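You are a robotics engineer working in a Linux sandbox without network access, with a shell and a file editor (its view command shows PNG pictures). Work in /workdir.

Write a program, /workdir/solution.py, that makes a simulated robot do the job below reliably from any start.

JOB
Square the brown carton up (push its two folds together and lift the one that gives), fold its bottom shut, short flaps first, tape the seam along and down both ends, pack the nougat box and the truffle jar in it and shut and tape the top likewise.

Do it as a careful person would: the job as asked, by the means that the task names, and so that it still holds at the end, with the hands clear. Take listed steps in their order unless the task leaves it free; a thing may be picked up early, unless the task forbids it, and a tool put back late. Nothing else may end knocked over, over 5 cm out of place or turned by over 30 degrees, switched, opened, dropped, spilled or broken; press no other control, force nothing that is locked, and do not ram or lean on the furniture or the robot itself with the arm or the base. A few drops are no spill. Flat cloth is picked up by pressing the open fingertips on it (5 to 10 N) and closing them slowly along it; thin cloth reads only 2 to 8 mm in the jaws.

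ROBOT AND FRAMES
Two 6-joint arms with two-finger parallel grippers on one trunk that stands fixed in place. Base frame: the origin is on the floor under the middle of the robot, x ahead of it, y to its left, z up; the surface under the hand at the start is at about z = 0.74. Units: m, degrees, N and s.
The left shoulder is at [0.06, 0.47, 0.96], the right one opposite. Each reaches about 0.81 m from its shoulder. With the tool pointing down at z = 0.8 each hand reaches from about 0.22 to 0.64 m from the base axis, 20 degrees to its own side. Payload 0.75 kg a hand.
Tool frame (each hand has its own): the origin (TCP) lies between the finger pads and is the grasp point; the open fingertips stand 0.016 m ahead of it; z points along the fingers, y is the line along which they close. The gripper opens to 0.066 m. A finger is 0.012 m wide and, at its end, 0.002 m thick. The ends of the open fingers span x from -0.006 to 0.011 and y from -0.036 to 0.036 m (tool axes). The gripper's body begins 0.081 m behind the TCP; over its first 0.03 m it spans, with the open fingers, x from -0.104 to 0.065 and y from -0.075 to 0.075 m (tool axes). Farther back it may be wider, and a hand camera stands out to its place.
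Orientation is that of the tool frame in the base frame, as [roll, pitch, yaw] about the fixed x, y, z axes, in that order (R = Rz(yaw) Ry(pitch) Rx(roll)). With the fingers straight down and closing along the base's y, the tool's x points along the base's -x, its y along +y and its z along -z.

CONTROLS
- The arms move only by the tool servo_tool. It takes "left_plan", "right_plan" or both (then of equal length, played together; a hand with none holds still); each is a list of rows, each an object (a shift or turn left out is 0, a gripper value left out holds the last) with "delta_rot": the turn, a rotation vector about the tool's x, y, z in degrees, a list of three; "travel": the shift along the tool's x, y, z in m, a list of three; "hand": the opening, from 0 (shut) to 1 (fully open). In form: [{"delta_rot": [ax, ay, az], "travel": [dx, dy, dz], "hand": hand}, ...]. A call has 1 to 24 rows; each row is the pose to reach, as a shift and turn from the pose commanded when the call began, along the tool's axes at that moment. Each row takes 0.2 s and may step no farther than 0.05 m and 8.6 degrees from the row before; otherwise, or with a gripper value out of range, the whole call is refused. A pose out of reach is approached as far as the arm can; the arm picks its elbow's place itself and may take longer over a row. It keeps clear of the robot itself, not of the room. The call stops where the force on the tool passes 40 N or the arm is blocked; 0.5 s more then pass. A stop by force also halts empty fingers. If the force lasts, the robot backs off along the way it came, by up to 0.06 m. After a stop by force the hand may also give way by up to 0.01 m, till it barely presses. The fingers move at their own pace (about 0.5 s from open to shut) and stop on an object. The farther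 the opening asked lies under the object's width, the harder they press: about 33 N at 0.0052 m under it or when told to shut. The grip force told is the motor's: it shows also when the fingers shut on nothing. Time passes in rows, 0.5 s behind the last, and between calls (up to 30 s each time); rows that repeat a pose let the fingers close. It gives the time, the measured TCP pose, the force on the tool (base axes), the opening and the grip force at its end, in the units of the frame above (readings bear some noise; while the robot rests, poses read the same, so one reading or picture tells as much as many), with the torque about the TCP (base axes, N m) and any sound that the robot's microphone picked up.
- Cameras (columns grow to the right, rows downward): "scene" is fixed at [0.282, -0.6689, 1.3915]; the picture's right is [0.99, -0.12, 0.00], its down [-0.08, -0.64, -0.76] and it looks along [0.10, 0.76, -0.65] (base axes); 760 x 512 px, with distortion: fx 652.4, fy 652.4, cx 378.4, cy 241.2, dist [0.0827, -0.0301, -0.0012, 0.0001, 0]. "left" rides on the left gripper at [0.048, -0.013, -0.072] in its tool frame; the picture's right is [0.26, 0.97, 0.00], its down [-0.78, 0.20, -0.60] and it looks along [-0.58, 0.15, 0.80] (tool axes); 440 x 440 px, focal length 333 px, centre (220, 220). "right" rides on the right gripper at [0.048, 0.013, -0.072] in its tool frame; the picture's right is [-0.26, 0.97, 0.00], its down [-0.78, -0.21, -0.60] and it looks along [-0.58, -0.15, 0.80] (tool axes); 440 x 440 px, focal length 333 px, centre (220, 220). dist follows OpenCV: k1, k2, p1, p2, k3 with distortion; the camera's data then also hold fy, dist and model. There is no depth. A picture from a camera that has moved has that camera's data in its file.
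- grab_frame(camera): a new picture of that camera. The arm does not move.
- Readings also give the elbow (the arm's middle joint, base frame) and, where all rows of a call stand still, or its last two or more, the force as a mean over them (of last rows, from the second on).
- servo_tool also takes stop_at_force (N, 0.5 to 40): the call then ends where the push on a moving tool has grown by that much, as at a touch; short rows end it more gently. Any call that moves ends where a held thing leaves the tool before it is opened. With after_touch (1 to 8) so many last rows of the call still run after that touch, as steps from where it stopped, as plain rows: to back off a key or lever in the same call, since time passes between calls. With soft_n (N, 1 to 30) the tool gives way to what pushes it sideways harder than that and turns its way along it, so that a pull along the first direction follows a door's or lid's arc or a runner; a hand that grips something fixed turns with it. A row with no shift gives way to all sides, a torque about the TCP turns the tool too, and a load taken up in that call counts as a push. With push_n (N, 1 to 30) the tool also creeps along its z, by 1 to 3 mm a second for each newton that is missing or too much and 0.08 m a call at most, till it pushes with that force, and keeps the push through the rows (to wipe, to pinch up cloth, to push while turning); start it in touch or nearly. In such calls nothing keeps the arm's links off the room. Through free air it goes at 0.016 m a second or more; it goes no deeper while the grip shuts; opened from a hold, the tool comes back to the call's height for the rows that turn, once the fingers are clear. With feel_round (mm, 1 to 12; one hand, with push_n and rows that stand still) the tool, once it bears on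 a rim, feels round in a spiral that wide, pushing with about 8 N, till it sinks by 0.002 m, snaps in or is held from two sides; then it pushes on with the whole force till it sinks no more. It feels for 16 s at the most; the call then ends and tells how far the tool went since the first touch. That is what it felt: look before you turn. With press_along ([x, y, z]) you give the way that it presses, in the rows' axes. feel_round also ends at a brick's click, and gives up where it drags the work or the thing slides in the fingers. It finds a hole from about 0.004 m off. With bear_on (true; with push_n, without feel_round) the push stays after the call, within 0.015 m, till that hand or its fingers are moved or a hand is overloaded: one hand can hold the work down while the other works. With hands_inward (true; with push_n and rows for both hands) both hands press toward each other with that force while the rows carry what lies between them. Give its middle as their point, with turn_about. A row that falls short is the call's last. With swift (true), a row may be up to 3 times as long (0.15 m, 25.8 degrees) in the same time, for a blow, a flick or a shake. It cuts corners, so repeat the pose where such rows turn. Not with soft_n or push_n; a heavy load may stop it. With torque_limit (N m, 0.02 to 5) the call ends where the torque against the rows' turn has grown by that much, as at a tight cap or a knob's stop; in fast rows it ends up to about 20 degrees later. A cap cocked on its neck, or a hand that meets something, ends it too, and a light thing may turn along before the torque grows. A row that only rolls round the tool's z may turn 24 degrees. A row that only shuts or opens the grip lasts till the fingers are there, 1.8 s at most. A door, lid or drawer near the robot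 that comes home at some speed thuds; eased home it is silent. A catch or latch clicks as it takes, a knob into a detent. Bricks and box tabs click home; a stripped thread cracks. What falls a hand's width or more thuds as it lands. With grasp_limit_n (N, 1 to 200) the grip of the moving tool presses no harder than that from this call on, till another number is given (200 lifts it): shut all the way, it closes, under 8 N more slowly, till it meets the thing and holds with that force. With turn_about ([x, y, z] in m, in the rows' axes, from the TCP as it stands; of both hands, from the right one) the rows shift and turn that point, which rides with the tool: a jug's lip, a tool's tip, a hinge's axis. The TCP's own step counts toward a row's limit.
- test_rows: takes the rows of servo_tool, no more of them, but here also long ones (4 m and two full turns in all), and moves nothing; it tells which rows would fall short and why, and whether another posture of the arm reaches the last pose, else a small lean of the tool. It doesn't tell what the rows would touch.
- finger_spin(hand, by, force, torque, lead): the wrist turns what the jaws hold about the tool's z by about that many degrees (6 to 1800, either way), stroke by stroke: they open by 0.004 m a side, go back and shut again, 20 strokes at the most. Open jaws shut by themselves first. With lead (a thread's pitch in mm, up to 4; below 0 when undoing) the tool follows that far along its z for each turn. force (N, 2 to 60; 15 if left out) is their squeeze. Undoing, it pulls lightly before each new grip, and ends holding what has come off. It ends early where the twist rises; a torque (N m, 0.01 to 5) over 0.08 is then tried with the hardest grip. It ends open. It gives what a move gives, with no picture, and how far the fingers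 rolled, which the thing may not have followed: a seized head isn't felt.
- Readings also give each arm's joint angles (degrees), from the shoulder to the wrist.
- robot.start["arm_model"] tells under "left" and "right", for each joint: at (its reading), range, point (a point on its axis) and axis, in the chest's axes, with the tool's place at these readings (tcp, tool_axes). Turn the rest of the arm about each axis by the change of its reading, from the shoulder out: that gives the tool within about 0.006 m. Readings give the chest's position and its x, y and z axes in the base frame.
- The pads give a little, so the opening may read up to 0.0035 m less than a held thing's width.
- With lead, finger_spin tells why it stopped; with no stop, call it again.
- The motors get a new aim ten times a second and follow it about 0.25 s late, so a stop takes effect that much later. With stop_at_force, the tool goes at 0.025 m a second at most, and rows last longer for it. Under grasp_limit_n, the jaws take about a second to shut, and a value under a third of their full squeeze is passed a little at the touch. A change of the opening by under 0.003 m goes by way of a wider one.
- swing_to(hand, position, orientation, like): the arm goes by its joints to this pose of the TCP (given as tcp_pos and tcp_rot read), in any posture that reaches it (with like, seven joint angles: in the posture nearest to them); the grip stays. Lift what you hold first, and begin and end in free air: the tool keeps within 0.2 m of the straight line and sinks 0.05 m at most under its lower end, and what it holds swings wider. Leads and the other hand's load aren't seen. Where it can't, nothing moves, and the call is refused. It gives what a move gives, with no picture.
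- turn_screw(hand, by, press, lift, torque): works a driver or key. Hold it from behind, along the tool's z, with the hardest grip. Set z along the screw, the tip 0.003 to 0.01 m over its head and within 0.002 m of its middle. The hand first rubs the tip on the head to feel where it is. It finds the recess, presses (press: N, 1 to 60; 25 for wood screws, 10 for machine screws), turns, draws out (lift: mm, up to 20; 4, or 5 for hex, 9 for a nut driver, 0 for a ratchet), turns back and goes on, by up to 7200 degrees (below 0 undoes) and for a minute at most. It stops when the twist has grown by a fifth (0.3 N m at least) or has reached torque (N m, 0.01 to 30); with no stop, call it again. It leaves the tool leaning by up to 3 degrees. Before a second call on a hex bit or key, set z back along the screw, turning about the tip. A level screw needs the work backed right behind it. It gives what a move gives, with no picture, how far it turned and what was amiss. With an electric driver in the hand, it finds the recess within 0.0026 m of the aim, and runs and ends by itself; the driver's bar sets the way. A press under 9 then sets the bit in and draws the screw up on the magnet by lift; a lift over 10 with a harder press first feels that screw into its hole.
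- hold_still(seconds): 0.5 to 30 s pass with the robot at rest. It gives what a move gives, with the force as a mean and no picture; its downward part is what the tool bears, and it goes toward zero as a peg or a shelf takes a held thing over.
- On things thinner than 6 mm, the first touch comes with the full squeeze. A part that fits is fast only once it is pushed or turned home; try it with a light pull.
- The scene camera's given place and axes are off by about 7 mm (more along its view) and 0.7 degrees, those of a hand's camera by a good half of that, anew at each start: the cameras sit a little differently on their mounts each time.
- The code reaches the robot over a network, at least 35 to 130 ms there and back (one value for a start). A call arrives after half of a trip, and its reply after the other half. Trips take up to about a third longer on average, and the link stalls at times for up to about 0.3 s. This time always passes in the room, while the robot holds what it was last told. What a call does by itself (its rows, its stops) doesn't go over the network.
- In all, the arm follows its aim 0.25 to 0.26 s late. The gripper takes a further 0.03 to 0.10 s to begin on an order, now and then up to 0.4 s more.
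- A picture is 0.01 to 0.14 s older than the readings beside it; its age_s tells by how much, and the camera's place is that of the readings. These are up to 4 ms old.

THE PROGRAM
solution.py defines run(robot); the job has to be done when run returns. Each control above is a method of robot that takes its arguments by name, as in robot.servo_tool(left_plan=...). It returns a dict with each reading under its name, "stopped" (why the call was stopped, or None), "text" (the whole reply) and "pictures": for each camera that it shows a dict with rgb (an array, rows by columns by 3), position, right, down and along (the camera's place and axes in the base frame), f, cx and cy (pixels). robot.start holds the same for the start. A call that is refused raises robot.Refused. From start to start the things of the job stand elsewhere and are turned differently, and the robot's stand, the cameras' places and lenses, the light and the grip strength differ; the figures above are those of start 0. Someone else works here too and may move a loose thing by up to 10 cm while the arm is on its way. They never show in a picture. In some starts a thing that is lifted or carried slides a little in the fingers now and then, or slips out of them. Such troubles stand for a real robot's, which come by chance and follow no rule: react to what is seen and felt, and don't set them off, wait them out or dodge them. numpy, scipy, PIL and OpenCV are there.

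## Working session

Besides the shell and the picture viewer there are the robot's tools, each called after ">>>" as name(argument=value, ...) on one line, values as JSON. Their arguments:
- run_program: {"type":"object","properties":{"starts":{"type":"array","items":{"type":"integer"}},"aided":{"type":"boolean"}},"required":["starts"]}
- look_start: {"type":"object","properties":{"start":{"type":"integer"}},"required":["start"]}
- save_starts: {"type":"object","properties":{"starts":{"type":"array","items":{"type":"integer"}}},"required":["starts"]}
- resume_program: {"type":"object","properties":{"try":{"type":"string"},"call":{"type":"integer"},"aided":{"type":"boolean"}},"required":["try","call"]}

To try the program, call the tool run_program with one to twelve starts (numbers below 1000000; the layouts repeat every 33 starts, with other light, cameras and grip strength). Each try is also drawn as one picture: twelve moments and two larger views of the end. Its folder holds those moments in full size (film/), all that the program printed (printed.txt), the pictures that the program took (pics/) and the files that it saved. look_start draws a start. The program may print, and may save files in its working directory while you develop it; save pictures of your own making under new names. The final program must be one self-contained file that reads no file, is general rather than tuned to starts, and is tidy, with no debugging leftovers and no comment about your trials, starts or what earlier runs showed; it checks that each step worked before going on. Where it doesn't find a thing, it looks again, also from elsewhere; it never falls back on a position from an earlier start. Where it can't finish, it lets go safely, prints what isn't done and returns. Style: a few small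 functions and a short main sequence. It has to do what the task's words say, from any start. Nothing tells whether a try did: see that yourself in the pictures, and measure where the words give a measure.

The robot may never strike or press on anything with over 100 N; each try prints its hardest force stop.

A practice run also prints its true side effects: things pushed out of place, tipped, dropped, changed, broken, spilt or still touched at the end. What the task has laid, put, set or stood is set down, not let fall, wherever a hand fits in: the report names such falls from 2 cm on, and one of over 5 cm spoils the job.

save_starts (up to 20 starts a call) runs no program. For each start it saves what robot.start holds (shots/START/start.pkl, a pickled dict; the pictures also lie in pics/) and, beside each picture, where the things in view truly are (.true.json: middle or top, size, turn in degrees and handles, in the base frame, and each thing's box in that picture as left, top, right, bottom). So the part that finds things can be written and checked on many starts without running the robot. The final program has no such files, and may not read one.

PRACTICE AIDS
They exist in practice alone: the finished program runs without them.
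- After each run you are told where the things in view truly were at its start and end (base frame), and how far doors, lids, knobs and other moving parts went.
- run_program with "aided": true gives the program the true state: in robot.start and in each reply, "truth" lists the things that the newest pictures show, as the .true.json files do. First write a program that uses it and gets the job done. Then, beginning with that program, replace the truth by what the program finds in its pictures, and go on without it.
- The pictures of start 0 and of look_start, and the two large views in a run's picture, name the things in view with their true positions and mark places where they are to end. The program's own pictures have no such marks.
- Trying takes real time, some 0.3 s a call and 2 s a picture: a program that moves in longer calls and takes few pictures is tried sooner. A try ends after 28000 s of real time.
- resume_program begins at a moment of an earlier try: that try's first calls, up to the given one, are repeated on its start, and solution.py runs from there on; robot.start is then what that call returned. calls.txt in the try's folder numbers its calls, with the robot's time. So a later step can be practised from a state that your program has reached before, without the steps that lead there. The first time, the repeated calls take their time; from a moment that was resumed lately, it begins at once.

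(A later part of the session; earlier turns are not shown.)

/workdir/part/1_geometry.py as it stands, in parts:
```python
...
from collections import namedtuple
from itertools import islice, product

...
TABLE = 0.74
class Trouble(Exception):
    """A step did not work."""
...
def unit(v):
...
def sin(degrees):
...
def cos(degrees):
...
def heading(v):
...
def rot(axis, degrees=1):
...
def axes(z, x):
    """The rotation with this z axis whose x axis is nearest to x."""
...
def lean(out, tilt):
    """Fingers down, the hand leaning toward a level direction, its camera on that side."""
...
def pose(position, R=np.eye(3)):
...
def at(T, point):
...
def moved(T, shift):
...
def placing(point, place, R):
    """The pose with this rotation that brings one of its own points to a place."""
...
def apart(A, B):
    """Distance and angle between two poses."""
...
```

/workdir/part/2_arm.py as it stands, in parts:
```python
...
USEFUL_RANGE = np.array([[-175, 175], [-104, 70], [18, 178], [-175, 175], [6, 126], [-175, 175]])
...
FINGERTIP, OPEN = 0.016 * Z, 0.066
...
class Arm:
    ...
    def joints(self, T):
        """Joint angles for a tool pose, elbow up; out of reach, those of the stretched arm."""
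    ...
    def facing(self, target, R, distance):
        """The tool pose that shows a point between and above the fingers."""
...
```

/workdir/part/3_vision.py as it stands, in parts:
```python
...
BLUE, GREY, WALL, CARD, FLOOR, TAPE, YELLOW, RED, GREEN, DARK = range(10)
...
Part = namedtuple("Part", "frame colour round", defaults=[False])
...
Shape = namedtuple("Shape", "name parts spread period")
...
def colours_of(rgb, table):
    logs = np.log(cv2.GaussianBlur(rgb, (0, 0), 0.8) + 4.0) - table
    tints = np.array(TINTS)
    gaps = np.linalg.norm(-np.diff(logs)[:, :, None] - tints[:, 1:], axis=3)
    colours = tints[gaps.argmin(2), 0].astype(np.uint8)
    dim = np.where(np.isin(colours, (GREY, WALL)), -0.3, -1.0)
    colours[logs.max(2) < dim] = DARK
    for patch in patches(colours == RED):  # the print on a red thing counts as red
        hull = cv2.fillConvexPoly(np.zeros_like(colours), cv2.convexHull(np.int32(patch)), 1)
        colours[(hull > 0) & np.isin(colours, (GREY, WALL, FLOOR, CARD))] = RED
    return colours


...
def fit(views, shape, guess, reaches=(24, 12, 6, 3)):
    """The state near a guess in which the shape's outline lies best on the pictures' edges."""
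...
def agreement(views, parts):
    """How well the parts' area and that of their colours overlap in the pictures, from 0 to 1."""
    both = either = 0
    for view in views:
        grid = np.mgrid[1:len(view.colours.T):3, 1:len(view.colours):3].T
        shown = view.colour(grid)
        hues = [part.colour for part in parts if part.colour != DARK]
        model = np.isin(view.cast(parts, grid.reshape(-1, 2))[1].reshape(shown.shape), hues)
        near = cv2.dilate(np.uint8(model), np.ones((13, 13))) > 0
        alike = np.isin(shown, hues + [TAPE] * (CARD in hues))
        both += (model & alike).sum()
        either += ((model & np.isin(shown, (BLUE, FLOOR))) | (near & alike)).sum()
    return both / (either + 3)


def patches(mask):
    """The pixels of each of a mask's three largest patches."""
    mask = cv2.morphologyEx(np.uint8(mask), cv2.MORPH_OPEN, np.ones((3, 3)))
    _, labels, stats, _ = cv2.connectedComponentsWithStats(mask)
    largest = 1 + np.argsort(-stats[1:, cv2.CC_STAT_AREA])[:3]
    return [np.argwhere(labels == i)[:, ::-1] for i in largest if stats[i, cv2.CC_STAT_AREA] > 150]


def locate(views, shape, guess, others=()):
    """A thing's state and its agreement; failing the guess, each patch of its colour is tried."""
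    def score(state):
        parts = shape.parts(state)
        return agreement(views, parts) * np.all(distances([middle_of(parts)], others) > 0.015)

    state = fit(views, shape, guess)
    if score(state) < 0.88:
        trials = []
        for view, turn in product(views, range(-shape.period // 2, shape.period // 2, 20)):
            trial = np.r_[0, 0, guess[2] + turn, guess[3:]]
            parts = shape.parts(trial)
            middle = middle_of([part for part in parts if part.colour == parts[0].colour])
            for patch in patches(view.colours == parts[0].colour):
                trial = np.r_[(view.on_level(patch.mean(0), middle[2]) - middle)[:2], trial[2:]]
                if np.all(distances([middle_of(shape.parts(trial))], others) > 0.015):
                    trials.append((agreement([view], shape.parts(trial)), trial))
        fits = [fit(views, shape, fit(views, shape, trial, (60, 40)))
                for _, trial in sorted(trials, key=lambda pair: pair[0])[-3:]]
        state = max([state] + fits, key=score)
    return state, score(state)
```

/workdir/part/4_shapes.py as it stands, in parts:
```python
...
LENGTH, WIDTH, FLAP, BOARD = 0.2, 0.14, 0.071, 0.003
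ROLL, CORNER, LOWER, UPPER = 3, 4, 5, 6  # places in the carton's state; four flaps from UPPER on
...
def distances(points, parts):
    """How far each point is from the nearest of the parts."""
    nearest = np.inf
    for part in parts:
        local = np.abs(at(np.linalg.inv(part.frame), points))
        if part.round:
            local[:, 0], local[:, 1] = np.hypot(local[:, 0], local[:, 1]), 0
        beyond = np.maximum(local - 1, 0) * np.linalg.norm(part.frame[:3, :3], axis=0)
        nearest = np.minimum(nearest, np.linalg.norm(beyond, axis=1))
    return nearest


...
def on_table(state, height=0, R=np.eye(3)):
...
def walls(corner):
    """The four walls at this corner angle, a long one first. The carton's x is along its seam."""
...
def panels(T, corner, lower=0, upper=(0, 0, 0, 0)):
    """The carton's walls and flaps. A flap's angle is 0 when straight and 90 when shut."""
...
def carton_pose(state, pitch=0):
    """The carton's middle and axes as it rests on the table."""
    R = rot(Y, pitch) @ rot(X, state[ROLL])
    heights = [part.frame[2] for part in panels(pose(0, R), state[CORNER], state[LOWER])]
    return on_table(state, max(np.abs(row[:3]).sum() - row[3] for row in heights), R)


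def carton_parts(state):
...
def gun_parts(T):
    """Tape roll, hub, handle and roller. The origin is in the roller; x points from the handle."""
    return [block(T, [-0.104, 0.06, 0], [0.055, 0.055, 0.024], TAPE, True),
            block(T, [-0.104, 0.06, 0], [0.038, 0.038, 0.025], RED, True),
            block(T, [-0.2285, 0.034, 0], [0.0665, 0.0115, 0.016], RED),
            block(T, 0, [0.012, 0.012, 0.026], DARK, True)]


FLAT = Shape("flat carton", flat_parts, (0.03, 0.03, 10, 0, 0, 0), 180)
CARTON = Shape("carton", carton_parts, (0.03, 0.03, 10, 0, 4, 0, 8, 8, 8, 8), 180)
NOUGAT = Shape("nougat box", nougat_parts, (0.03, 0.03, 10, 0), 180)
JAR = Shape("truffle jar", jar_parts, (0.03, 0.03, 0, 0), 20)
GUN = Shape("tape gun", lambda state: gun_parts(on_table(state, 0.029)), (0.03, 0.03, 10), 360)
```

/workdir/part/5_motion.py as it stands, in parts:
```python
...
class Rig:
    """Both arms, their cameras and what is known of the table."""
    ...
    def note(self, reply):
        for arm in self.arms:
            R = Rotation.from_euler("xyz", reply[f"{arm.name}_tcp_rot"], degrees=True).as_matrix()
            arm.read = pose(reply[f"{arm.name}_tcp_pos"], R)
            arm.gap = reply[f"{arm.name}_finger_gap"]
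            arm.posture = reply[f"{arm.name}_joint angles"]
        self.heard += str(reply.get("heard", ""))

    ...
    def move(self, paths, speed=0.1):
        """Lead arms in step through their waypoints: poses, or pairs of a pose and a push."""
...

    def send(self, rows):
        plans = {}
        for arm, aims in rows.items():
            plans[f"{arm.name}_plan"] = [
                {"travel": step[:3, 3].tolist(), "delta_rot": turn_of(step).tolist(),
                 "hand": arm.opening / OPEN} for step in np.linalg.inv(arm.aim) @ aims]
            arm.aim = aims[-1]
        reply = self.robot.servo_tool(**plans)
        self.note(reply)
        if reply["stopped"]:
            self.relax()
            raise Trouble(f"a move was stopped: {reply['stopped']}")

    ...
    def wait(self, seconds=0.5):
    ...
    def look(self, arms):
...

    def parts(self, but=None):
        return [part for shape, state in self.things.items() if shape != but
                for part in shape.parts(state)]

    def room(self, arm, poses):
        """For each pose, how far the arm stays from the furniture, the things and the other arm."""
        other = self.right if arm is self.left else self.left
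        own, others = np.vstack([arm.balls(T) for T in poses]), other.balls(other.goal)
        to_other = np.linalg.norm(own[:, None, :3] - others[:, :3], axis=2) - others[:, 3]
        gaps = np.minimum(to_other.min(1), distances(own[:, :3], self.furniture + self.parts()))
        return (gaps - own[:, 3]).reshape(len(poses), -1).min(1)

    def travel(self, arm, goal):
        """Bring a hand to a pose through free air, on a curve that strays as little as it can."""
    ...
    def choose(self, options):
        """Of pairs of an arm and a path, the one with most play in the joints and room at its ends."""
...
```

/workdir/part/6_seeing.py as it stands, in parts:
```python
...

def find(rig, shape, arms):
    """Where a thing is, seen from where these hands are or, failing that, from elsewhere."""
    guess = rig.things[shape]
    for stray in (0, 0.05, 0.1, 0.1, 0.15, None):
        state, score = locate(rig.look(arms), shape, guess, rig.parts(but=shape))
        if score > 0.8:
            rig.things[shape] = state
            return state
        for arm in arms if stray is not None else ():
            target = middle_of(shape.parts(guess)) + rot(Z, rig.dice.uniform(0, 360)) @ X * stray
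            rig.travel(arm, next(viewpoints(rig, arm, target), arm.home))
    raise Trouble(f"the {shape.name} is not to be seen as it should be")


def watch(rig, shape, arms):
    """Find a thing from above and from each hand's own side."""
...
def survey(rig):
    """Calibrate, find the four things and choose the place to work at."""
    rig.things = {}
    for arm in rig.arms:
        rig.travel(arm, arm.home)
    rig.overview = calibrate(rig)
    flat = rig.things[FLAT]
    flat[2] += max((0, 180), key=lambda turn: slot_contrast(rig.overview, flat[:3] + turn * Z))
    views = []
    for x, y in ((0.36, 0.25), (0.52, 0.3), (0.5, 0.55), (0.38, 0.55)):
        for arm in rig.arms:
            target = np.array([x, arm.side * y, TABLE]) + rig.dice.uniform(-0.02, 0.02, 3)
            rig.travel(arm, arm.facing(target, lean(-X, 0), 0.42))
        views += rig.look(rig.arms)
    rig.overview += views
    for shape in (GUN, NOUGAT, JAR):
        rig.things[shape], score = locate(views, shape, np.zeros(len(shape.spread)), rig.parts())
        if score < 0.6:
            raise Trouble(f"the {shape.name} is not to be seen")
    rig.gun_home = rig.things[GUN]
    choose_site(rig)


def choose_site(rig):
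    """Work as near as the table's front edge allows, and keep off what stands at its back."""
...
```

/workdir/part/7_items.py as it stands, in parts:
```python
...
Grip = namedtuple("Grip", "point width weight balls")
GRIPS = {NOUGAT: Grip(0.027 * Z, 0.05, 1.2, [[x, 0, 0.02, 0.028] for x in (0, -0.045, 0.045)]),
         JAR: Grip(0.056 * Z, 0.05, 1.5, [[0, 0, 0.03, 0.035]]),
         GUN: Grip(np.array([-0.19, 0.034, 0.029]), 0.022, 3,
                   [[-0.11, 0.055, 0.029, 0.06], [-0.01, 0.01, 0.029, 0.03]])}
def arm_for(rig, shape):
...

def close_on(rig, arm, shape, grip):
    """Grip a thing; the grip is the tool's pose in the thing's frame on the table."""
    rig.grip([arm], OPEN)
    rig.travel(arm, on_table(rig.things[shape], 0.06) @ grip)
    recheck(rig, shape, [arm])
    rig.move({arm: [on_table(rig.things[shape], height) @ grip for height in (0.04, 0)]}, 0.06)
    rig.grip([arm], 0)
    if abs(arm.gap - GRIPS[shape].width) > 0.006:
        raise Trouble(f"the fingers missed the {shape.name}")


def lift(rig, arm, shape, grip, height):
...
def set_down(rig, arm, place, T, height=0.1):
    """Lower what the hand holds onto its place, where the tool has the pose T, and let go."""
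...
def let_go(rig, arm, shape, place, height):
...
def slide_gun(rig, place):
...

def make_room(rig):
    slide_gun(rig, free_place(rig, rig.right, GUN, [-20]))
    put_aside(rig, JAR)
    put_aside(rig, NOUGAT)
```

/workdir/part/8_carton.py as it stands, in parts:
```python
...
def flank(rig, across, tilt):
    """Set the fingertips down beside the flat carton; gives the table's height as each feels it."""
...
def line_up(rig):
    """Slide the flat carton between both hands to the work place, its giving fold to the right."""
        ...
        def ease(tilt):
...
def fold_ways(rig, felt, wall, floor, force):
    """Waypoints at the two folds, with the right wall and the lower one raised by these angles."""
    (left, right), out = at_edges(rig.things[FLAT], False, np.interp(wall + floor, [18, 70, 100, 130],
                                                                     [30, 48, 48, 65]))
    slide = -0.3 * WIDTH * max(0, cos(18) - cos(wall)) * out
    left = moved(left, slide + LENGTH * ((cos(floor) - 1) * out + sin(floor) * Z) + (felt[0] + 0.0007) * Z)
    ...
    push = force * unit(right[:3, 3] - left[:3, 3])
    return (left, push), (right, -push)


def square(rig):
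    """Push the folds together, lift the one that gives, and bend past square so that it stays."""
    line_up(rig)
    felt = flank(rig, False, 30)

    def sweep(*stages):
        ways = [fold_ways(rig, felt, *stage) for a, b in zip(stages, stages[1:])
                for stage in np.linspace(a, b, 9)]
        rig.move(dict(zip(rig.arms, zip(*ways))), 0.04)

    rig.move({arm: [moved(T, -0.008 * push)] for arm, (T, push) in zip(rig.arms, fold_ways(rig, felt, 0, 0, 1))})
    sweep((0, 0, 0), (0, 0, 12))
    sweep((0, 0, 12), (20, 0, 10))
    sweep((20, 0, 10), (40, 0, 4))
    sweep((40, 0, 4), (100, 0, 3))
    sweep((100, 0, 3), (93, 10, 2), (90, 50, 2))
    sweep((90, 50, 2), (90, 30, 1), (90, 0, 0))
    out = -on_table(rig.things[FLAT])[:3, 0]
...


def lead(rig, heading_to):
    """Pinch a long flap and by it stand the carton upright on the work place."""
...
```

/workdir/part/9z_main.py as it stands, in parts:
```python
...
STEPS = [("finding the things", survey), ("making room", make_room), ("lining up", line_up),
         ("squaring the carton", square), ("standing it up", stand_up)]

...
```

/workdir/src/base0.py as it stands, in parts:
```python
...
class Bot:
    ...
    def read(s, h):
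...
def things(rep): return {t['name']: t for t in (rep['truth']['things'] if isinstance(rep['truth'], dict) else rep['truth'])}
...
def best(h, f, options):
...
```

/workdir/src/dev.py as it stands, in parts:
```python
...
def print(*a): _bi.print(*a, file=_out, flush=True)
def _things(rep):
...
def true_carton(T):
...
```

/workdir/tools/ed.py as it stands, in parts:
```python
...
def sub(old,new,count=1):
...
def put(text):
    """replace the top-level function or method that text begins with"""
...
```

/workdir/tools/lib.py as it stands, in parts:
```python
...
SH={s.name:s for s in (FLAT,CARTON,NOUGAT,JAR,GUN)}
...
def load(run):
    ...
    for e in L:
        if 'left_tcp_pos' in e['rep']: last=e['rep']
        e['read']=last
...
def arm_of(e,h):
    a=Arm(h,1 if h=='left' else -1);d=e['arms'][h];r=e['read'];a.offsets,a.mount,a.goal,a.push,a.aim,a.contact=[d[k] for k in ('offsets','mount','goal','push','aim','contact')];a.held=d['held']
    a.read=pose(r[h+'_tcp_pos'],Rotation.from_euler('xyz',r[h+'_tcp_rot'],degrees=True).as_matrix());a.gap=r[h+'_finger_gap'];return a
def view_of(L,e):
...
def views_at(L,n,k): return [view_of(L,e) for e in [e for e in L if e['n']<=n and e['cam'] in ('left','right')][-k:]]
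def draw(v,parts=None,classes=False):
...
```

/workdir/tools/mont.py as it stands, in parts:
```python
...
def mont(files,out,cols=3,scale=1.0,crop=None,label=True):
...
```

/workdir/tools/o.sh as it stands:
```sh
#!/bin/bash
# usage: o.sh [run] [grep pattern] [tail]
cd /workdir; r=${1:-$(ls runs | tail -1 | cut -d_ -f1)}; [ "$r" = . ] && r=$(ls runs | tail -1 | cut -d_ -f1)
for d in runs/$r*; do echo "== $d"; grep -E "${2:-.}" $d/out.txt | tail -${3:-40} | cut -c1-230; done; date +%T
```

>>> run_program(starts=[5,24], aided=true)

```text
start 5: the program ran to its end; ended at 338 s after 181 calls; force stops 0; side effects: none; picture: runs/050_start5/film.png
truly, at the start (base frame, m): nougat box middle [0.52, 0.377, 0.757], turned -58.0 degrees; brown carton inside top [0.329, 0.021, 0.813], turned -56.0 degrees; truffle jar middle [0.31, -0.167, 0.776], turned -112.0 degrees; brown carton left top flap middle [0.417, 0.116, 0.748], turned to 0.0 degrees (shut 90.0, open 0.0); brown carton left wall middle [0.349, 0.07, 0.748], turned to 2.0 degrees (shut 90.0, open 0.0); brown carton front top flap middle [0.437, 0.093, 0.742], turned to 0.0 degrees (shut 90.0, open 0.0); brown carton left bottom flap middle [0.28, 0.025, 0.748], turned to 0.0 degrees (shut 90.0, open 0.0); brown carton front bottom flap middle [0.294, -0.003, 0.742], turned to 0.0 degrees (shut 90.0, open 0.0); brown carton back bottom flap middle [0.372, -0.119, 0.751], turned to 0.0 degrees (shut 90.0, open 0.0); brown carton right bottom flap middle [0.392, -0.142, 0.744], turned to -0.0 degrees (shut 90.0, open 0.0); brown carton back top flap middle [0.515, -0.023, 0.751], turned to 0.0 degrees (shut 90.0, open 0.0); brown carton back wall middle [0.444, -0.071, 0.751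], turned to 178.0 degrees (shut 90.0, open 0.0); brown carton right wall middle [0.46, -0.096, 0.744], turned to 2.0 degrees (shut 90.0, open 0.0); brown carton right top flap middle [0.529, -0.05, 0.744], turned to -0.0 degrees (shut 90.0, open 0.0)
truly, at the end (base frame, m): nougat box middle [0.514, 0.386, 0.757], turned -180.0 degrees; brown carton inside top [0.329, 0.021, 0.813], turned -56.0 degrees; truffle jar middle [0.326, -0.514, 0.776], turned 78.0 degrees; red tape gun middle [0.57, -0.445, 0.769], turned -20.0 degrees; brown carton left top flap middle [0.417, 0.116, 0.748], turned to 0.0 degrees (shut 90.0, open 0.0); brown carton front top flap middle [0.437, 0.093, 0.742], turned to 0.0 degrees (shut 90.0, open 0.0); white wine bottle middle [0.837, 0.52, 0.89], turned -99.0 degrees; brown carton left wall middle [0.349, 0.07, 0.748], turned to 2.0 degrees (shut 90.0, open 0.0); red wine bottle middle [0.845, 0.62, 0.89], turned -83.0 degrees; brown carton right bottom flap middle [0.392, -0.142, 0.744], turned to -0.0 degrees (shut 90.0, open 0.0); leaflet middle [0.784, 0.066, 0.873], turned -91.0 degrees; brown carton back bottom flap middle [0.372, -0.119, 0.751], turned to 0.0 degrees (shut 90.0, open 0.0); brown carton back top flap middle [0.515, -0.023, 0.751], turned to 0.0 degrees (shut 90.0, open 0.0); brown carton left bottom flap middle [0.28, 0.025, 0.748], turned to 0.0 degrees (shut 90.0, open 0.0)
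truly, parts that move: brown carton left top flap turns from 90 (shut) to 0 (open) degrees: 0 at the start, 0 to 0 on the way, 0 at the end; brown carton left wall turns from 90 (shut) to 0 (open) degrees: 2 at the start, 2 to 2 on the way, 2 at the end; brown carton front top flap turns from 90 (shut) to 0 (open) degrees: 0 at the start, 0 to 0 on the way, 0 at the end; brown carton left bottom flap turns from 90 (shut) to 0 (open) degrees: 0 at the start, 0 to 0 on the way, 0 at the end; brown carton front bottom flap turns from 90 (shut) to 0 (open) degrees: 0 at the start, 0 to 0 on the way, 0 at the end; brown carton back bottom flap turns from 90 (shut) to 0 (open) degrees: 0 at the start, 0 to 0 on the way, 0 at the end; brown carton right bottom flap turns from 90 (shut) to 0 (open) degrees: -0 at the start, -0 to -0 on the way, -0 at the end; brown carton back top flap turns from 90 (shut) to 0 (open) degrees: 0 at the start, 0 to 0 on the way, 0 at the end

start 24: the program ran to its end; ended at 679 s after 347 calls; force stops 0; side effects: none; picture: runs/050_start24/film.png
truly, at the start (base frame, m): brown carton middle [0.361, 0.145, 0.742], turned -13.0 degrees; nougat box middle [0.394, 0.418, 0.757], turned -79.0 degrees; brown carton inside top [0.352, 0.102, 0.813], turned -13.0 degrees; truffle jar middle [0.371, -0.068, 0.776], turned -92.0 degrees; brown carton left bottom flap middle [0.314, 0.071, 0.748], turned to 0.0 degrees (shut 90.0, open 0.0); brown carton front bottom flap middle [0.343, 0.061, 0.742], turned to 0.0 degrees (shut 90.0, open 0.0); brown carton back bottom flap middle [0.479, 0.031, 0.751], turned to 0.0 degrees (shut 90.0, open 0.0); brown carton left wall middle [0.332, 0.152, 0.748], turned to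 2.0 degrees (shut 90.0, open 0.0); brown carton left top flap middle [0.35, 0.232, 0.748], turned to 0.0 degrees (shut 90.0, open 0.0); brown carton back wall middle [0.498, 0.115, 0.751], turned to 178.0 degrees (shut 90.0, open 0.0); brown carton front top flap middle [0.38, 0.23, 0.742], turned to 0.0 degrees (shut 90.0, open 0.0); brown carton back top flap middle [0.517, 0.199, 0.751], turned to 0.0 degrees (shut 90.0, open 0.0); brown carton right top flap middle [0.545, 0.189, 0.744], turned to -0.0 degrees (shut 90.0, open 0.0); red tape gun middle [0.514, -0.241, 0.769], turned 20.0 degrees
truly, at the end (base frame, m): brown carton middle [0.361, 0.145, 0.742], turned -13.0 degrees; nougat box middle [0.394, 0.418, 0.757], turned -79.0 degrees; brown carton inside top [0.352, 0.102, 0.813], turned -13.0 degrees; truffle jar middle [0.371, -0.068, 0.776], turned -92.0 degrees
truly, parts that move: brown carton left bottom flap turns from 90 (shut) to 0 (open) degrees: 0 at the start, 0 to 0 on the way, 0 at the end; brown carton front bottom flap turns from 90 (shut) to 0 (open) degrees: 0 at the start, 0 to 0 on the way, 0 at the end; brown carton back bottom flap turns from 90 (shut) to 0 (open) degrees: 0 at the start, 0 to 0 on the way, 0 at the end; brown carton left wall turns from 90 (shut) to 0 (open) degrees: 2 at the start, 2 to 2 on the way, 2 at the end; brown carton left top flap turns from 90 (shut) to 0 (open) degrees: 0 at the start, 0 to 0 on the way, 0 at the end; brown carton back wall turns from 90 (shut) to 0 (open) degrees: 178 at the start, 178 to 178 on the way, 178 at the end; brown carton front top flap turns from 90 (shut) to 0 (open) degrees: 0 at the start, 0 to 0 on the way, 0 at the end; brown carton back top flap turns from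 90 (shut) to 0 (open) degrees: 0 at the start, 0 to 0 on the way, 0 at the end
```

```bash
cd /workdir && tools/o.sh
```

```text
== runs/050_start24
#114 tape gun [660 -241] [20] s=0.92 (5s) | 
#114 nougat box [392 416] [-80 0] s=0.95 (1s) | err [-2 -2] yaw -79.0 tilt 0 z 0.757
#114 truffle jar [481 895] [-10 0] s=0.43 (1s) | err [110 963] yaw -92.0 tilt 0 z 0.776
While finding the things: the truffle jar is not to be seen.
#230 tape gun [850 -19] [1] s=0.68 (6s) | 
#230 nougat box [395 416] [-82 0] s=0.95 (1s) | err [1 -2] yaw -79.0 tilt 0 z 0.757
#230 truffle jar [503 828] [-10 0] s=0.44 (2s) | err [132 896] yaw -92.0 tilt 0 z 0.776
While finding the things: the truffle jar is not to be seen.
#342 tape gun [872 307] [111] s=0.60 (6s) | 
While finding the things: the tape gun is not to be seen.
FAILED finding the things
END 347 C?
== runs/050_start5
#115 tape gun [707 -85] [-137] s=0.78 (6s) | err [337 302] yaw 21.0 tilt 0 z 0.769
#115 nougat box [518 381] [-57 0] s=0.90 (1s) | err [-2 4] yaw -58.0 tilt 0 z 0.757
#115 truffle jar [312 -163] [-10 0] s=0.94 (1s) | err [2 4] yaw -112.0 tilt 0 z 0.776
DONE 0 finding the things call=116 t=220 C?
site [ 0.36 -0.02] back 0.6899038105676664 [array([-2. ,  0.6, -0.2,  6.5,  0.1, -0.8]), array([ 0.2,  0. , -0.1,  1.2, -1. , -3.4])]
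#120 tape gun [680 -79] [-134] s=0.68 (2s) | err [306 316] yaw 21.0 tilt 0 z 0.769
#123 tape gun [666 -319] [21] s=0.85 (1s) | err [4 7] yaw 21.0 tilt 0 z 0.769
#127 tape gun [662 -320] [21] s=0.90 (0s) | err [1 6] yaw 21.0 tilt 0 z 0.769
#137 tape gun [690 -531] [-19] s=0.91 (0s) | err [2 9] yaw -20.0 tilt 0 z 0.769
#141 truffle jar [310 -163] [-10 0] s=0.91 (0s) | err [0 4] yaw -112.0 tilt 0 z 0.776
#146 truffle jar [311 -164] [-10 0] s=0.97 (0s) | err [1 3] yaw -112.0 tilt 0 z 0.776
#158 truffle jar [330 -510] [0 0] s=0.95 (0s) | err [4 4] yaw 78.0 tilt 0 z 0.776
#162 nougat box [518 383] [-60 0] s=0.97 (0s) | err [-2 6] yaw -58.0 tilt 0 z 0.757
#168 nougat box [523 380] [-59 0] s=0.93 (0s) | err [3 3] yaw -58.0 tilt 0 z 0.757
#179 nougat box [509 388] [0 0] s=0.94 (0s) | err [-5 2] yaw -180.0 tilt 0 z 0.757
DONE 1 making room call=180 t=338 C[405 -13 746] h-56 up90 a2 B[? 0 0 0] T[0 ? 0 0]
END 181 C[405 -13 746] h-56 up90 a2 B[? 0 0 0] T[0 ? 0 0]
14:02:01
```

```bash
cd /workdir && cat > tools/ov.py <<'E'
# usage: ov.py cols scale run:n[c] ...   overlays the fit made at call n
exec(open('/workdir/tools/lib.py').read())
ims=[];C={}
for a in sys.argv[3:]:
    run,n=a.split(':');cl=n.endswith('c');n=int(n.rstrip('c'));L=C.setdefault(run,None) or load(run);C[run]=L
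    e=next(e for e in L if e['n']==n);name,g,st,sc,k=e['fits'][0]
    for v in views_at(L,n,k)[-4:]:
        parts=SH[name].parts(st) if name in SH else e['parts']
        ims.append(draw(v,[Part(*p) for p in parts]))
        if cl: ims.append(draw(v,[Part(*p) for p in parts],True))
mont(ims,'/workdir/view/a.jpg',int(sys.argv[1]),float(sys.argv[2]))
E
OMP_NUM_THREADS=1 python3 tools/ov.py 3 0.9 050_start5:123 050_start5:127 050_start5:137 050_start5:146 050_start5:168c
```

```text
(no output)
```

View /workdir/view/a.jpg

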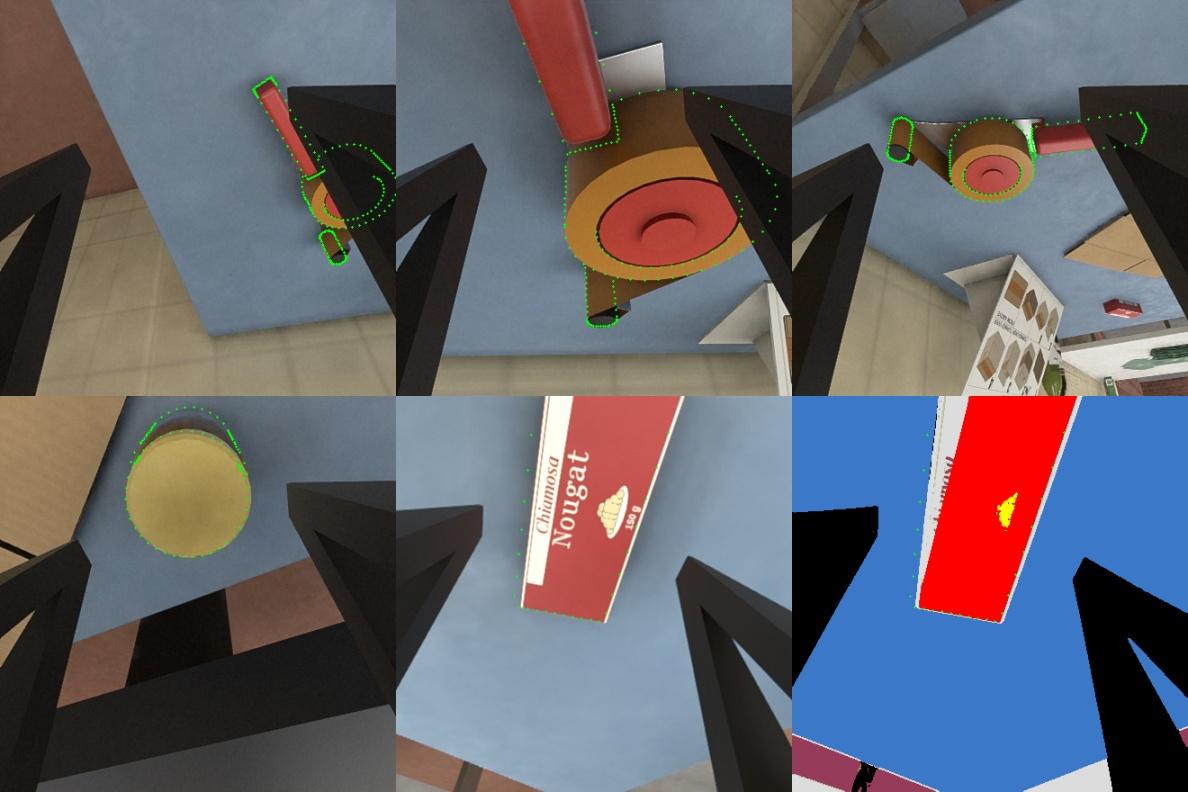

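```bash
cd /workdir && python3 - <<'E'
exec(open('tools/ed.py').read())
sub('''    for patch in patches(colours == RED):  # the print on a red thing counts as red
        hull = cv2.fillConvexPoly(np.zeros_like(colours), cv2.convexHull(np.int32(patch)), 1)
        colours[(hull > 0) & np.isin(colours, (GREY, WALL, FLOOR, CARD))] = RED
''','''    for u, v in map(np.transpose, patches(~np.isin(colours, (BLUE, DARK)))):
        if np.mean(colours[v, u] == RED) > 0.45 and np.mean(colours[v, u] == TAPE) < 0.03:
            colours[v, u] = RED  # the print on a red thing counts as red
''')
put('''
def patches(mask):
    """The pixels of each of a mask's patches, the largest first."""
    mask = cv2.morphologyEx(np.uint8(mask), cv2.MORPH_OPEN, np.ones((3, 3)))
    _, labels, stats, _ = cv2.connectedComponentsWithStats(mask)
    areas = stats[1:, cv2.CC_STAT_AREA]
    return [np.argwhere(labels == i + 1)[:, ::-1] for i in np.argsort(-areas) if areas[i] > 200]
''')
sub("patches(view.colours == parts[0].colour):","patches(view.colours == parts[0].colour)[:3]:")
sub('''        either += ((model & np.isin(shown, (BLUE, FLOOR))) | (near & alike)).sum()
    return both / (either + 3)''','''        missed = model & ~alike & (shown != DARK)
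        either += (near & alike).sum() + np.where(shown == BLUE, 1, 0.5)[missed].sum()
    return both / (either + 3)''')
sub("[0.0665, 0.0115, 0.016]","[0.066, 0.0105, 0.0135]")
sub("panels(pose(0, R), state[CORNER], state[LOWER])]","\n               panels(pose(0, R), state[CORNER], state[LOWER], state[UPPER:].clip(0))]")
sub("for part in \n","for part in\n")
sub("locate(views, shape, np.zeros(len(shape.spread)), rig.parts())","locate(rig.overview, shape, np.zeros(len(shape.spread)), rig.parts())")
sub('''    views = []
    for x, y in''','''    for x, y in''')
sub('''        views += rig.look(rig.arms)
    rig.overview += views
''','''        rig.overview += rig.look(rig.arms)
''')
sub('''        state, score = locate(rig.look(arms), shape, guess, rig.parts(but=shape))
''','''        views = rig.look(arms)
        state, score = locate(views, shape, guess, rig.parts(but=shape) * (shape != CARTON))
        if shape == CARTON and state[ROLL] == 0:
            state, score = locate(views, shape, with_best_flaps(views, state))
''')
sub('''def find(rig''','''def with_best_flaps(views, state):
    """The carton's state with each upper flap at the angle that suits the pictures best."""
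    for i in range(UPPER, len(state)):
        trials = [np.r_[state[:i], angle, state[i + 1:]] for angle in (state[i], *range(-90, 91, 15))]
        state = max(trials, key=lambda trial: agreement(views, carton_parts(trial))
                    - 0.004 * (trial[i] != state[i]))
    return state


def find(rig''')
sub('''    def send(self, rows):''','''    def sweep(self, ways, *stages, speed=0.05):
        """Move through the waypoints that a function gives while its arguments pass these stages."""
        for first, last in zip(stages, stages[1:]):
            points = [ways(*values) for values in np.linspace(first, last, 7)[1:]]
            self.move({arm: [point[arm] for point in points] for arm in points[0]}, speed)

    def send(self, rows):''')
sub("    return (left, push), (right, -push)","    return {rig.left: (left, push), rig.right: (right, -push)}")
put('''
def square(rig):
    """Push the folds together, lift the one that gives, and bend past square so that it stays."""
    line_up(rig)
    ways = partial(fold_ways, rig, flank(rig, False, 30))
    out = -on_table(rig.things[FLAT])[:3, 0]
    rig.move({arm: [moved(T, 0.01 * arm.side * out)] for arm, (T, _) in ways(0, 0, 0).items()})
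    rig.sweep(ways, (0, 0, 0), (0, 0, 12), (20, 0, 10), (40, 0, 4), (100, 0, 3), speed=0.04)
    rig.sweep(ways, (100, 0, 3), (93, 10, 2), (90, 50, 2), (90, 30, 1), (90, 0, 0))
    rig.move({arm: [moved(arm.goal, 0.04 * arm.side * out + 0.004 * Z)] for arm in rig.arms}, 0.03)
    rig.move({arm: [moved(arm.goal, 0.04 * arm.side * out + 0.08 * Z)] for arm in rig.arms})
    flat = rig.things.pop(FLAT)
    rig.things[CARTON] = np.r_[flat[:2] + 0.02 * out[:2], flat[2], 90, 82, np.zeros(5)]
    watch(rig, CARTON, rig.arms)
''')
sub("from itertools","from functools import partial\nfrom itertools")
sub("0.05, 1.2, [[x","0.05, 1.5, [[x")
sub('''("standing it up", stand_up)]''','''("standing it up", stand_up),
         ("folding the short bottom flaps", fold_short_flaps), ("turning the carton", turn_for_taping),
         ("folding the long bottom flaps", fold_long_flaps), ("taping the bottom", tape),
         ("turning the carton over", turn_over), ("spreading the long flaps", spread_flaps),
         ("packing the nougat box", partial(pack, shape=NOUGAT)),
         ("packing the truffle jar", partial(pack, shape=JAR)),
         ("folding the short top flaps", fold_short_flaps),
         ("folding the long top flaps", fold_long_flaps), ("taping the top", tape),
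         ("putting the tape gun back", tidy_up)]''')
sub('''def make_room(rig):''','''def pack(rig, shape):
    """Set a thing into the half of the carton that is farther from its hand."""
    arm = arm_for(rig, shape)
    carton = watch(rig, CARTON, rig.arms)
    state = watch(rig, shape, [arm])
    aside, turn, roll = (0.027, 180, 8) if shape == NOUGAT else (0.033, 90, 0)
    T = on_table(carton)
    place = np.r_[at(T, -arm.side * aside * Y)[:2], carton[2] + arm.side * turn, 0.006]
    grips = [pose(GRIPS[shape].point, rot(Z, turn) @ lean(X, 12))
             for turn in range(0, 360, max(shape.period, 45))]
    grip = rig.choose((arm, [on_table(state) @ grip], grip) for grip in grips)[2]
    close_on(rig, arm, shape, grip)
    lift(rig, arm, shape, grip, 0.12)
    rig.travel(rig.other(arm), rig.other(arm).home)
    set_down(rig, arm, place, on_table(place) @ pose(GRIPS[shape].point, rot(X, arm.side * roll) @ lean(X, 12)), 0.17)


def tidy_up(rig):
    slide_gun(rig, rig.gun_home)
    for arm in rig.arms:
        rig.travel(arm, arm.home)


def make_room(rig):''')
sub('''        other = self.right if arm is self.left else self.left
''','''        other = self.other(arm)
''')
sub('''    def parts(self, but=None):''','''    def other(self, arm):
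        return self.right if arm is self.left else self.left

    def parts(self, but=None):''')
E
cat >> part/8_carton.py <<'E'


def turn_for_taping(rig):
    lead(rig, -22)


def turn_over(rig):
    """Hold the carton between both hands by its long walls and turn it upside down."""
    state = watch(rig, CARTON, rig.arms)
    shift = np.r_[rig.site - state[:2], 0]
    stages = [moved(carton_pose(state, -angle), shift * angle / 180) for angle in range(0, 181, 10)]

    def path(arm, sense, roll):
        out = arm.side * Y
        turn = [T @ placing(FINGERTIP, (WIDTH / 2 + BOARD) * out, rot(Y, roll) @ axes(-out, sense * Z)
                            @ rot(Y, -25 * sense * T[2, 2])) for T in stages]
        away = stages[0][:3, :3] @ out
        return ([moved(turn[0], 0.04 * away + 0.06 * Z), moved(turn[0], 0.02 * away), turn[0]]
                + [moved(T, 0.015 * Z) for T in turn]
                + [turn[-1], moved(turn[-1], 0.03 * away), moved(turn[-1], 0.05 * away + 0.06 * Z)])

    paths = dict(rig.choose((arm, path(arm, *option)) for option in product((1, -1), range(-20, 21, 10)))
                 for arm in rig.arms)
    for arm, way in paths.items():
        rig.travel(arm, way[0])
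    rig.grip(rig.arms, 0.046)
    rig.move({arm: way[1:3] for arm, way in paths.items()}, 0.06)
    rig.move({arm: [(T, -6 * arm.side * stages[0][:3, 1]) for T in way[2:-2]] for arm, way in paths.items()})
    rig.move({arm: way[-3:] for arm, way in paths.items()}, 0.06)
    rig.things[CARTON] = np.r_[rig.site, state[2], 0, 180 - state[CORNER], 90, np.zeros(4)]
    watch(rig, CARTON, rig.arms)


# ---------------------------------------------------------------- flaps

# A flap's place in the carton's state, the middle of its crease and its wall's outward normal.
Hinge = namedtuple("Hinge", "index middle out")


def hinges(rig, state, first):
    """For each hand one of the long flaps (first is 0) or of the short ones (first is 1)."""
    T = carton_pose(state)
    pair = [Hinge(UPPER + i, at(T, wall.middle + wall.height * Z), T[:3, :3] @ wall.out)
            for i, wall in enumerate(walls(state[CORNER]))][first::2]
    return dict(zip(rig.arms, sorted(pair, key=lambda hinge: -hinge.out[1])))


def flap_ways(flaps, turns, angle, radius, force, off=BOARD):
    """Waypoints with the fingertips on the flaps, so far from the crease and off the middle plane."""
    ways = {}
    for arm, hinge in flaps.items():
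        normal = cos(angle) * hinge.out + sin(angle) * Z
        spot = hinge.middle + radius * (cos(angle) * Z - sin(angle) * hinge.out) + off * normal
        edge = -0.006 * np.clip(3 * np.sign(off) * normal @ turns[arm][:, 0], -1, 1)
        ways[arm] = placing(FINGERTIP + edge * X, spot, turns[arm]), -force * normal
    return ways


def come_to(rig, ways):
    """Bring the hands down onto these waypoints from above."""
    for arm, (T, _) in ways.items():
        rig.travel(arm, moved(T, 0.03 * Z - 0.03 * T[:3, 2]))
    rig.move({arm: [way] for arm, way in ways.items()})


def check_flaps(rig, flaps, least, most):
    rig.move({arm: [moved(arm.goal, 0.04 * Z - 0.04 * arm.goal[:3, 2])] for arm in rig.arms})
    state = watch(rig, CARTON, rig.arms)
    if not all(least < state[hinge.index] < most for hinge in flaps.values()):
        raise Trouble("a flap does not stay where it was folded")


def fold_short_flaps(rig):
    """Fold them in and well past shut, so that they spring back to about level."""
    state = watch(rig, CARTON, rig.arms)
    flaps = hinges(rig, state, 1)
    turns = {arm: lean(hinge.out, 32) for arm, hinge in flaps.items()}
    far = flaps[rig.right].out
    if far[0] > 0.5:  # too far to lean outward: reach in from the side with shut fingers
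        turns[rig.right] = lean(np.cross(far, Z), 30) @ rot(X, -10)
        rig.grip([rig.right], 0)
    ways = partial(flap_ways, flaps, turns)
    come_to(rig, ways(0, 0.055, 0, 0.025))
    rig.sweep(ways, (0, 0.055, 0, 0.025), (0, 0.052, 0, BOARD))
    rig.sweep(ways, (0, 0.052, 0), (50, 0.052, 3), (115, 0.052, 3), (40, 0.052, 0), (50, 0.028, 0),
              (100, 0.028, 4), (138, 0.028, 7))
    rig.wait(6)
    rig.sweep(ways, (138, 0.028, 7), (100, 0.028, 2), (70, 0.028, 0))
    state[UPPER + 1::2] = 83
    check_flaps(rig, flaps, 55, 120)


def fold_long_flaps(rig):
    """Fold them shut and crease them; they spring back about half way."""
    state = watch(rig, CARTON, rig.arms)
    flaps = hinges(rig, state, 0)
    ways = partial(flap_ways, flaps, {arm: lean(hinge.out, 60) for arm, hinge in flaps.items()})
    start = state[UPPER::2].min() - 20
    under = ways(start, 0.055, 0)
    come_to(rig, {arm: (moved(T, 0.035 * flaps[arm].out), push) for arm, (T, push) in under.items()})
    rig.move({arm: [way] for arm, way in under.items()})
    angles = [start] + [angle for angle in range(0, 91, 15) if angle > start]
    rig.sweep(ways, *[(angle, 0.055, np.clip(angle / 10, 0, 4)) for angle in angles])
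    rig.wait(4)
    rig.sweep(ways, (90, 0.055, 4), (70, 0.055, 0), (30, 0.055, 0))
    state[UPPER::2] = 48
    check_flaps(rig, flaps, 33, 100)


def spread_flaps(rig):
    """Bend the long flaps outward to let the hands in."""
    state = watch(rig, CARTON, rig.arms)
    flaps = hinges(rig, state, 0)
    turns = {arm: lean(hinge.out, 35) @ rot(Z, 180 * (arm is rig.left)) for arm, hinge in flaps.items()}
    ways = partial(flap_ways, flaps, turns)
    come_to(rig, ways(0, 0.095, 0, -0.028))
    rig.sweep(ways, (0, 0.095, 0, -0.028), (0, 0.058, 0, -0.028), (-30, 0.055, -2, -BOARD),
              (-110, 0.055, -4, -BOARD))
    rig.wait(4)
    rig.sweep(ways, (-110, 0.055, -4, -BOARD), (-90, 0.055, 0, -BOARD), (-30, 0.055, 0, -BOARD))
    state[UPPER::2] = -62
    check_flaps(rig, flaps, -100, -45)
E
cat > part/9_tape.py <<'E'


# ---------------------------------------------------------------- taping

ROLLER, TAIL = 0.012, 0.045  # the roller's radius; how far the tape goes down each end


def gun_grip(state):
    """The tool's pose in the gun's frame: its place, and its turns about x, y and z."""
    return pose(state[:3], rot([state[3], 0, state[5]]) @ lean(X, -state[4]))


def grip_seen(rig):
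    """How the gun hangs in the right hand, by that hand's camera."""
    view, = rig.look([rig.right])
    held = Shape("held gun", lambda state: gun_parts(view.tool @ np.linalg.inv(gun_grip(state))),
                 (0.02, 0.001, 0.01, 1, 10, 1), 0)
    guesses = [np.array([along, 0.034, 0, 0, droop, 0])
               for along, droop in product(np.arange(-0.24, -0.17, 0.01), range(15, 60, 5))]
    state = fit([view], held, max(guesses, key=lambda guess: agreement([view], held.parts(guess))))
    if agreement([view], held.parts(state)) < 0.7:
        raise Trouble("the tape gun does not sit in the hand")
    return state


def take_gun(rig):
    arm, grip = rig.right, pose(GRIPS[GUN].point, lean(X, -15))
    watch(rig, GUN, [arm])
    close_on(rig, arm, GUN, grip)
    lift(rig, arm, GUN, pose(GRIPS[GUN].point, lean(X, -50)), 0.19)


def lay_gun_down(rig):
    """Set the drooping roller on the table, then lower the handle round it."""
    arm, state = rig.right, grip_seen(rig)
    place, foot = arm.held[1], np.array([ROLLER, 0, -0.029])
    path = [on_table(place, 0.029) @ pose(foot + rot(Y, droop) @ (state[:3] - foot), lean(X, -18))
            for droop in np.linspace(state[4] - 18, 0, 6)]
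    rig.travel(arm, moved(path[0], 0.06 * Z))
    rig.move({arm: path[:1]}, 0.06)
    arm.weight = 0
    rig.move({arm: path[1:]}, 0.05)
    let_go(rig, arm, GUN, place, 0.1)


def pressing(top, out, aside, tilt, height, force):
    """A waypoint with the open fingertips over the carton's top, so far from its middle."""
    return top @ placing(FINGERTIP + 0.008 * X, aside * out + height * Z, lean(out, tilt)), -force * Z


def hold_shut(rig, top):
    """Press both long flaps down at the near end, a finger on each."""
    arm = rig.left
    rig.grip([arm], OPEN)
    come_to(rig, {arm: pressing(top, -X, 0.065, 55, 0.06, 0)})
    for angle in range(50, 91, 10):
        arm.opening = WIDTH + BOARD - 0.108 * sin(angle)
        rig.move({arm: [pressing(top, -X, 0.065, 55, 0.054 * cos(angle), 0.3 * (angle - 40))]}, 0.04)


def hold_aside(rig, top):
    """Leave the seam free and hold the carton down beside it."""
    arm = rig.left
    rig.move({arm: [moved(arm.goal, 0.05 * Z)]})
    rig.grip([arm], OPEN)
    come_to(rig, {arm: pressing(top, Y, 0.058, 50, 0.02, 0)})
    rig.move({arm: [pressing(top, Y, 0.058, 50, 0, force) for force in (0, 15)]}, 0.04)


def draw_tape(rig, top):
    """Roll the tape up the far end, along the seam and down the near end, and cut it there."""
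    arm, grip = rig.right, gun_grip(grip_seen(rig))
    end = LENGTH / 2 + BOARD + ROLLER

    def ways(x, z, slope, push_x=0, push_z=0):
        gun = top @ pose([x, 0, z], rot(Y, slope) @ rot(X, 90))
        return {arm: (gun @ grip, top[:3, :3] @ [push_x, 0, push_z])}

    rig.travel(arm, moved(ways(end + 0.03, -TAIL, 85)[arm][0], -0.1 * top[:3, 1]))
    grip = gun_grip(grip_seen(rig))
    arm.contact = np.linalg.inv(grip)[:3, 3]
    hold_shut(rig, top)
    rig.move({arm: [ways(end + 0.025, -TAIL, 92)[arm]]})
    rig.sweep(ways, (end + 0.025, -TAIL, 92, 0, 0), (end, -TAIL, 95, 0, 0), (end, -TAIL, 95, -4, 0),
              (end, 0, 95, -4, 1), (end - 0.004, 0.016, 93, -1, 1), (0.09, 0.018, 80, 0, 0),
              (0.08, ROLLER, 72, 0, -5), (0.02, ROLLER, 70, -1, -6), speed=0.04)
    hold_aside(rig, top)
    rig.sweep(ways, (0.02, ROLLER, 70, -1, -6), (-0.04, ROLLER, 55, -1, -6), (-0.098, ROLLER, 38, -1, -6),
              (-end - 0.004, ROLLER, 35, -1, 0), (-end - 0.003, -0.006, 35, 0, -1), (-end, -0.012, 35, 4, -1),
              (-end, -TAIL, 38, 4, -1), (-end, -TAIL, 56, 4, 0), (-end - 0.03, -TAIL, 56, 0, 0), speed=0.04)
    arm.contact = FINGERTIP
    rig.move({arm: [ways(-end - 0.03, 0.06, 56)[arm]]})
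    rig.move({rig.left: [moved(rig.left.goal, 0.08 * Z + 0.04 * top[:3, 1])]})


def tape(rig):
    state = watch(rig, CARTON, rig.arms)
    take_gun(rig)
    draw_tape(rig, carton_pose(state) @ pose(0.052 * Z))
    state[UPPER:] = 90
    rig.travel(rig.left, rig.left.home)
    lay_gun_down(rig)
    state = watch(rig, CARTON, rig.arms)
    for arm, hinge in hinges(rig, state, 1).items():
        poses = islice(viewpoints(rig, arm, hinge.middle, 0.2), 60)
        rig.travel(arm, max(poses, key=lambda T: unit((T @ arm.mount)[:3, 3] - hinge.middle) @ hinge.out))
        rig.look([arm])
E
python3 - <<'E'
exec(open('tools/ed.py').read())
put('''
def viewpoints(rig, arm, target, nearest=0.3):
    """Varied tool poses, in reach and in free air, from which the hand's camera sees a point."""
    farthest = 0.44 if rig.site is None else 0.6
    for R in Rotation.random(20000, rig.dice).as_matrix():
        T = arm.facing(target, R, nearest * rig.dice.uniform(1, 1.4))
        steep = (T @ arm.mount)[2, 2] < -0.62 and T[2, 3] > TABLE + 0.19
        if steep and 0.2 < T[0, 3] < farthest and arm.ease([T]) > 12 and rig.room(arm, [T])[0] > 0.06:
            yield T
''')
E
cat > tools/dry.py <<'E'
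# kinematic dry run: dry.py start...
exec(open('/workdir/tools/lib.py').read())
import json,traceback
class Fake:
    class Refused(Exception): pass
    def __init__(s,st): s.start=st;s.rig=None;s.worst={};s.t=0
    def rep(s):
        if not s.rig: return s.start
        d={'stopped':None,'heard':'rip, rip, rip, snap'}
        for a in s.rig.arms:
            f=sys._getframe();g=a.opening
            while f:
                if f.f_code.co_name=='close_on' and g==0 and f.f_locals['arm'] is a: g=GRIPS[f.f_locals['shape']].width
                if f.f_code.co_name=='lead' and g==0: g=.002
                f=f.f_back
            if a.held and g==0: g=GRIPS[a.held[0]].width
            d.update({a.name+'_tcp_pos':a.goal[:3,3],a.name+'_tcp_rot':Rotation.from_matrix(a.goal[:3,:3]).as_euler('xyz',degrees=True),a.name+'_finger_gap':g,a.name+'_joint angles':0})
        return d
    def swing_to(s,**k): return s.rep()
    def hold_still(s,seconds): s.t+=seconds;return s.rep()
    def servo_tool(s,**k):
        for n,rows in k.items():
            P=[np.eye(4)]+[pose(r['travel'],rot(r['delta_rot'])) for r in rows];m=np.max([apart(a,b)/[.05,8.6] for a,b in zip(P,P[1:])])
            if m>.97: print('  ROW',where(),n,round(m,2))
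        s.t+=len(rows)*.2+.6;return s.rep()
def where():
    f=sys._getframe(2);st=[]
    while f and f.f_code.co_name not in('attempt','<module>'): st.append(f.f_code.co_name);f=f.f_back
    return '>'.join(x for x in st[::-1] if x not in('move','mv','sweep','send','tv'))
_mv=Rig.move;_tv=Rig.travel
def mv(s,paths,*a,**k):
    for arm,p in paths.items():
        P=[arm.goal]+[w[0] if isinstance(w,tuple) else w for w in p];e=arm.ease(P);key=(where(),arm.name[0])
        if e<LIM and 'travel' not in key[0]:
            q=np.array([arm.joints(T) for T in P]);j=np.minimum(q-USEFUL_RANGE[:,0],USEFUL_RANGE[:,1]-q).min(0).argmin()
            s.robot.worst[key]=min(s.robot.worst.get(key,(99,)),(round(e),f'q{j}'))
    return _mv(s,paths,*a,**k)
Rig.move=mv;Rig.look=lambda s,arms:[None]*len(arms);LIM=float(os.environ.get('LIM',5))
def find(rig,shape,arms,*a,**k): return rig.things[shape]
def grip_seen(rig): return np.array([-.197,.034,0,0,50,0])
if os.path.exists('/workdir/tools/dry_extra.py'): exec(open('/workdir/tools/dry_extra.py').read())
EDGE=dict(enumerate([.18,.21,.24,.1,.17,.22,.27,.28,.26,.27,.32,.21,.27,.23,.26,.27,.27,.21,.22,.33,.22,.21,.23,.31,.23,.25,.26,.27,.22,.18,.25,.18,.21]))
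for i in map(int,sys.argv[1:]):
    st=pickle.load(open(f'/workdir/shots/{i}/start.pkl','rb'));T={}
    for f in glob.glob(f'/workdir/shots/{i}/pics/*.true.json'): T.update(_things({'truth':json.load(open(f))}))
    r=Fake(st);rig=Rig(r);r.rig=rig;C=true_carton(T)[0];j=T['truffle jar'];n=T['nougat box'];g=T.get('red tape gun',dict(centre=[.5,j['centre'][1]-.17,0],yaw=5))
    rig.things={FLAT:np.r_[C[:2,3],heading(C[:3,0]),0,0,0],JAR:np.r_[j['centre'][:2],np.zeros(len(JAR.spread)-2)],NOUGAT:np.r_[n['centre'][:2],n['yaw'],np.zeros(len(NOUGAT.spread)-3)],GUN:np.r_[(g['centre']+rot(Z,g['yaw'])@[.1425,-.0515,0])[:2],g['yaw']]}
    is_table=lambda rig,p:(p[:,0]>EDGE[i])&((p[:,0]<max(EDGE[i]+.34,C[0,3]+.14))|(np.abs(p[:,1])>.25))&(np.abs(p[:,1])<.62)
    rig.gun_home=rig.things[GUN];choose_site(rig)
    if 'SITE' in os.environ: rig.site=np.array(eval(os.environ['SITE']))
    for a in rig.arms: rig.travel(a,a.home)
    for name,step,*args in STEPS[1:]:
        try: step(rig,*args)
        except Trouble as e: print('  TROUBLE',name,e,[f'{f.name}:{f.lineno}' for f in traceback.extract_tb(e.__traceback__)][1:]);break
    print(i,rig.site,'t=%d'%r.t,'; '.join(f'{k[0]} {k[1]} {v[0]} {v[1]}' for k,v in r.worst.items()))
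E
time OMP_NUM_THREADS=1 python3 tools/dry.py 0 19 24 26
```

```text
0 [ 0.36 -0.02] t=934 
19 [ 0.415 -0.02 ] t=933 stand_up>lead l 4 q2; tape>draw_tape r -7 q2
24 [ 0.36 -0.02] t=991 line_up l -9 q1
26 [ 0.36 -0.02] t=947 
real	0m44.146s
user	0m43.968s
sys	0m0.051s
```

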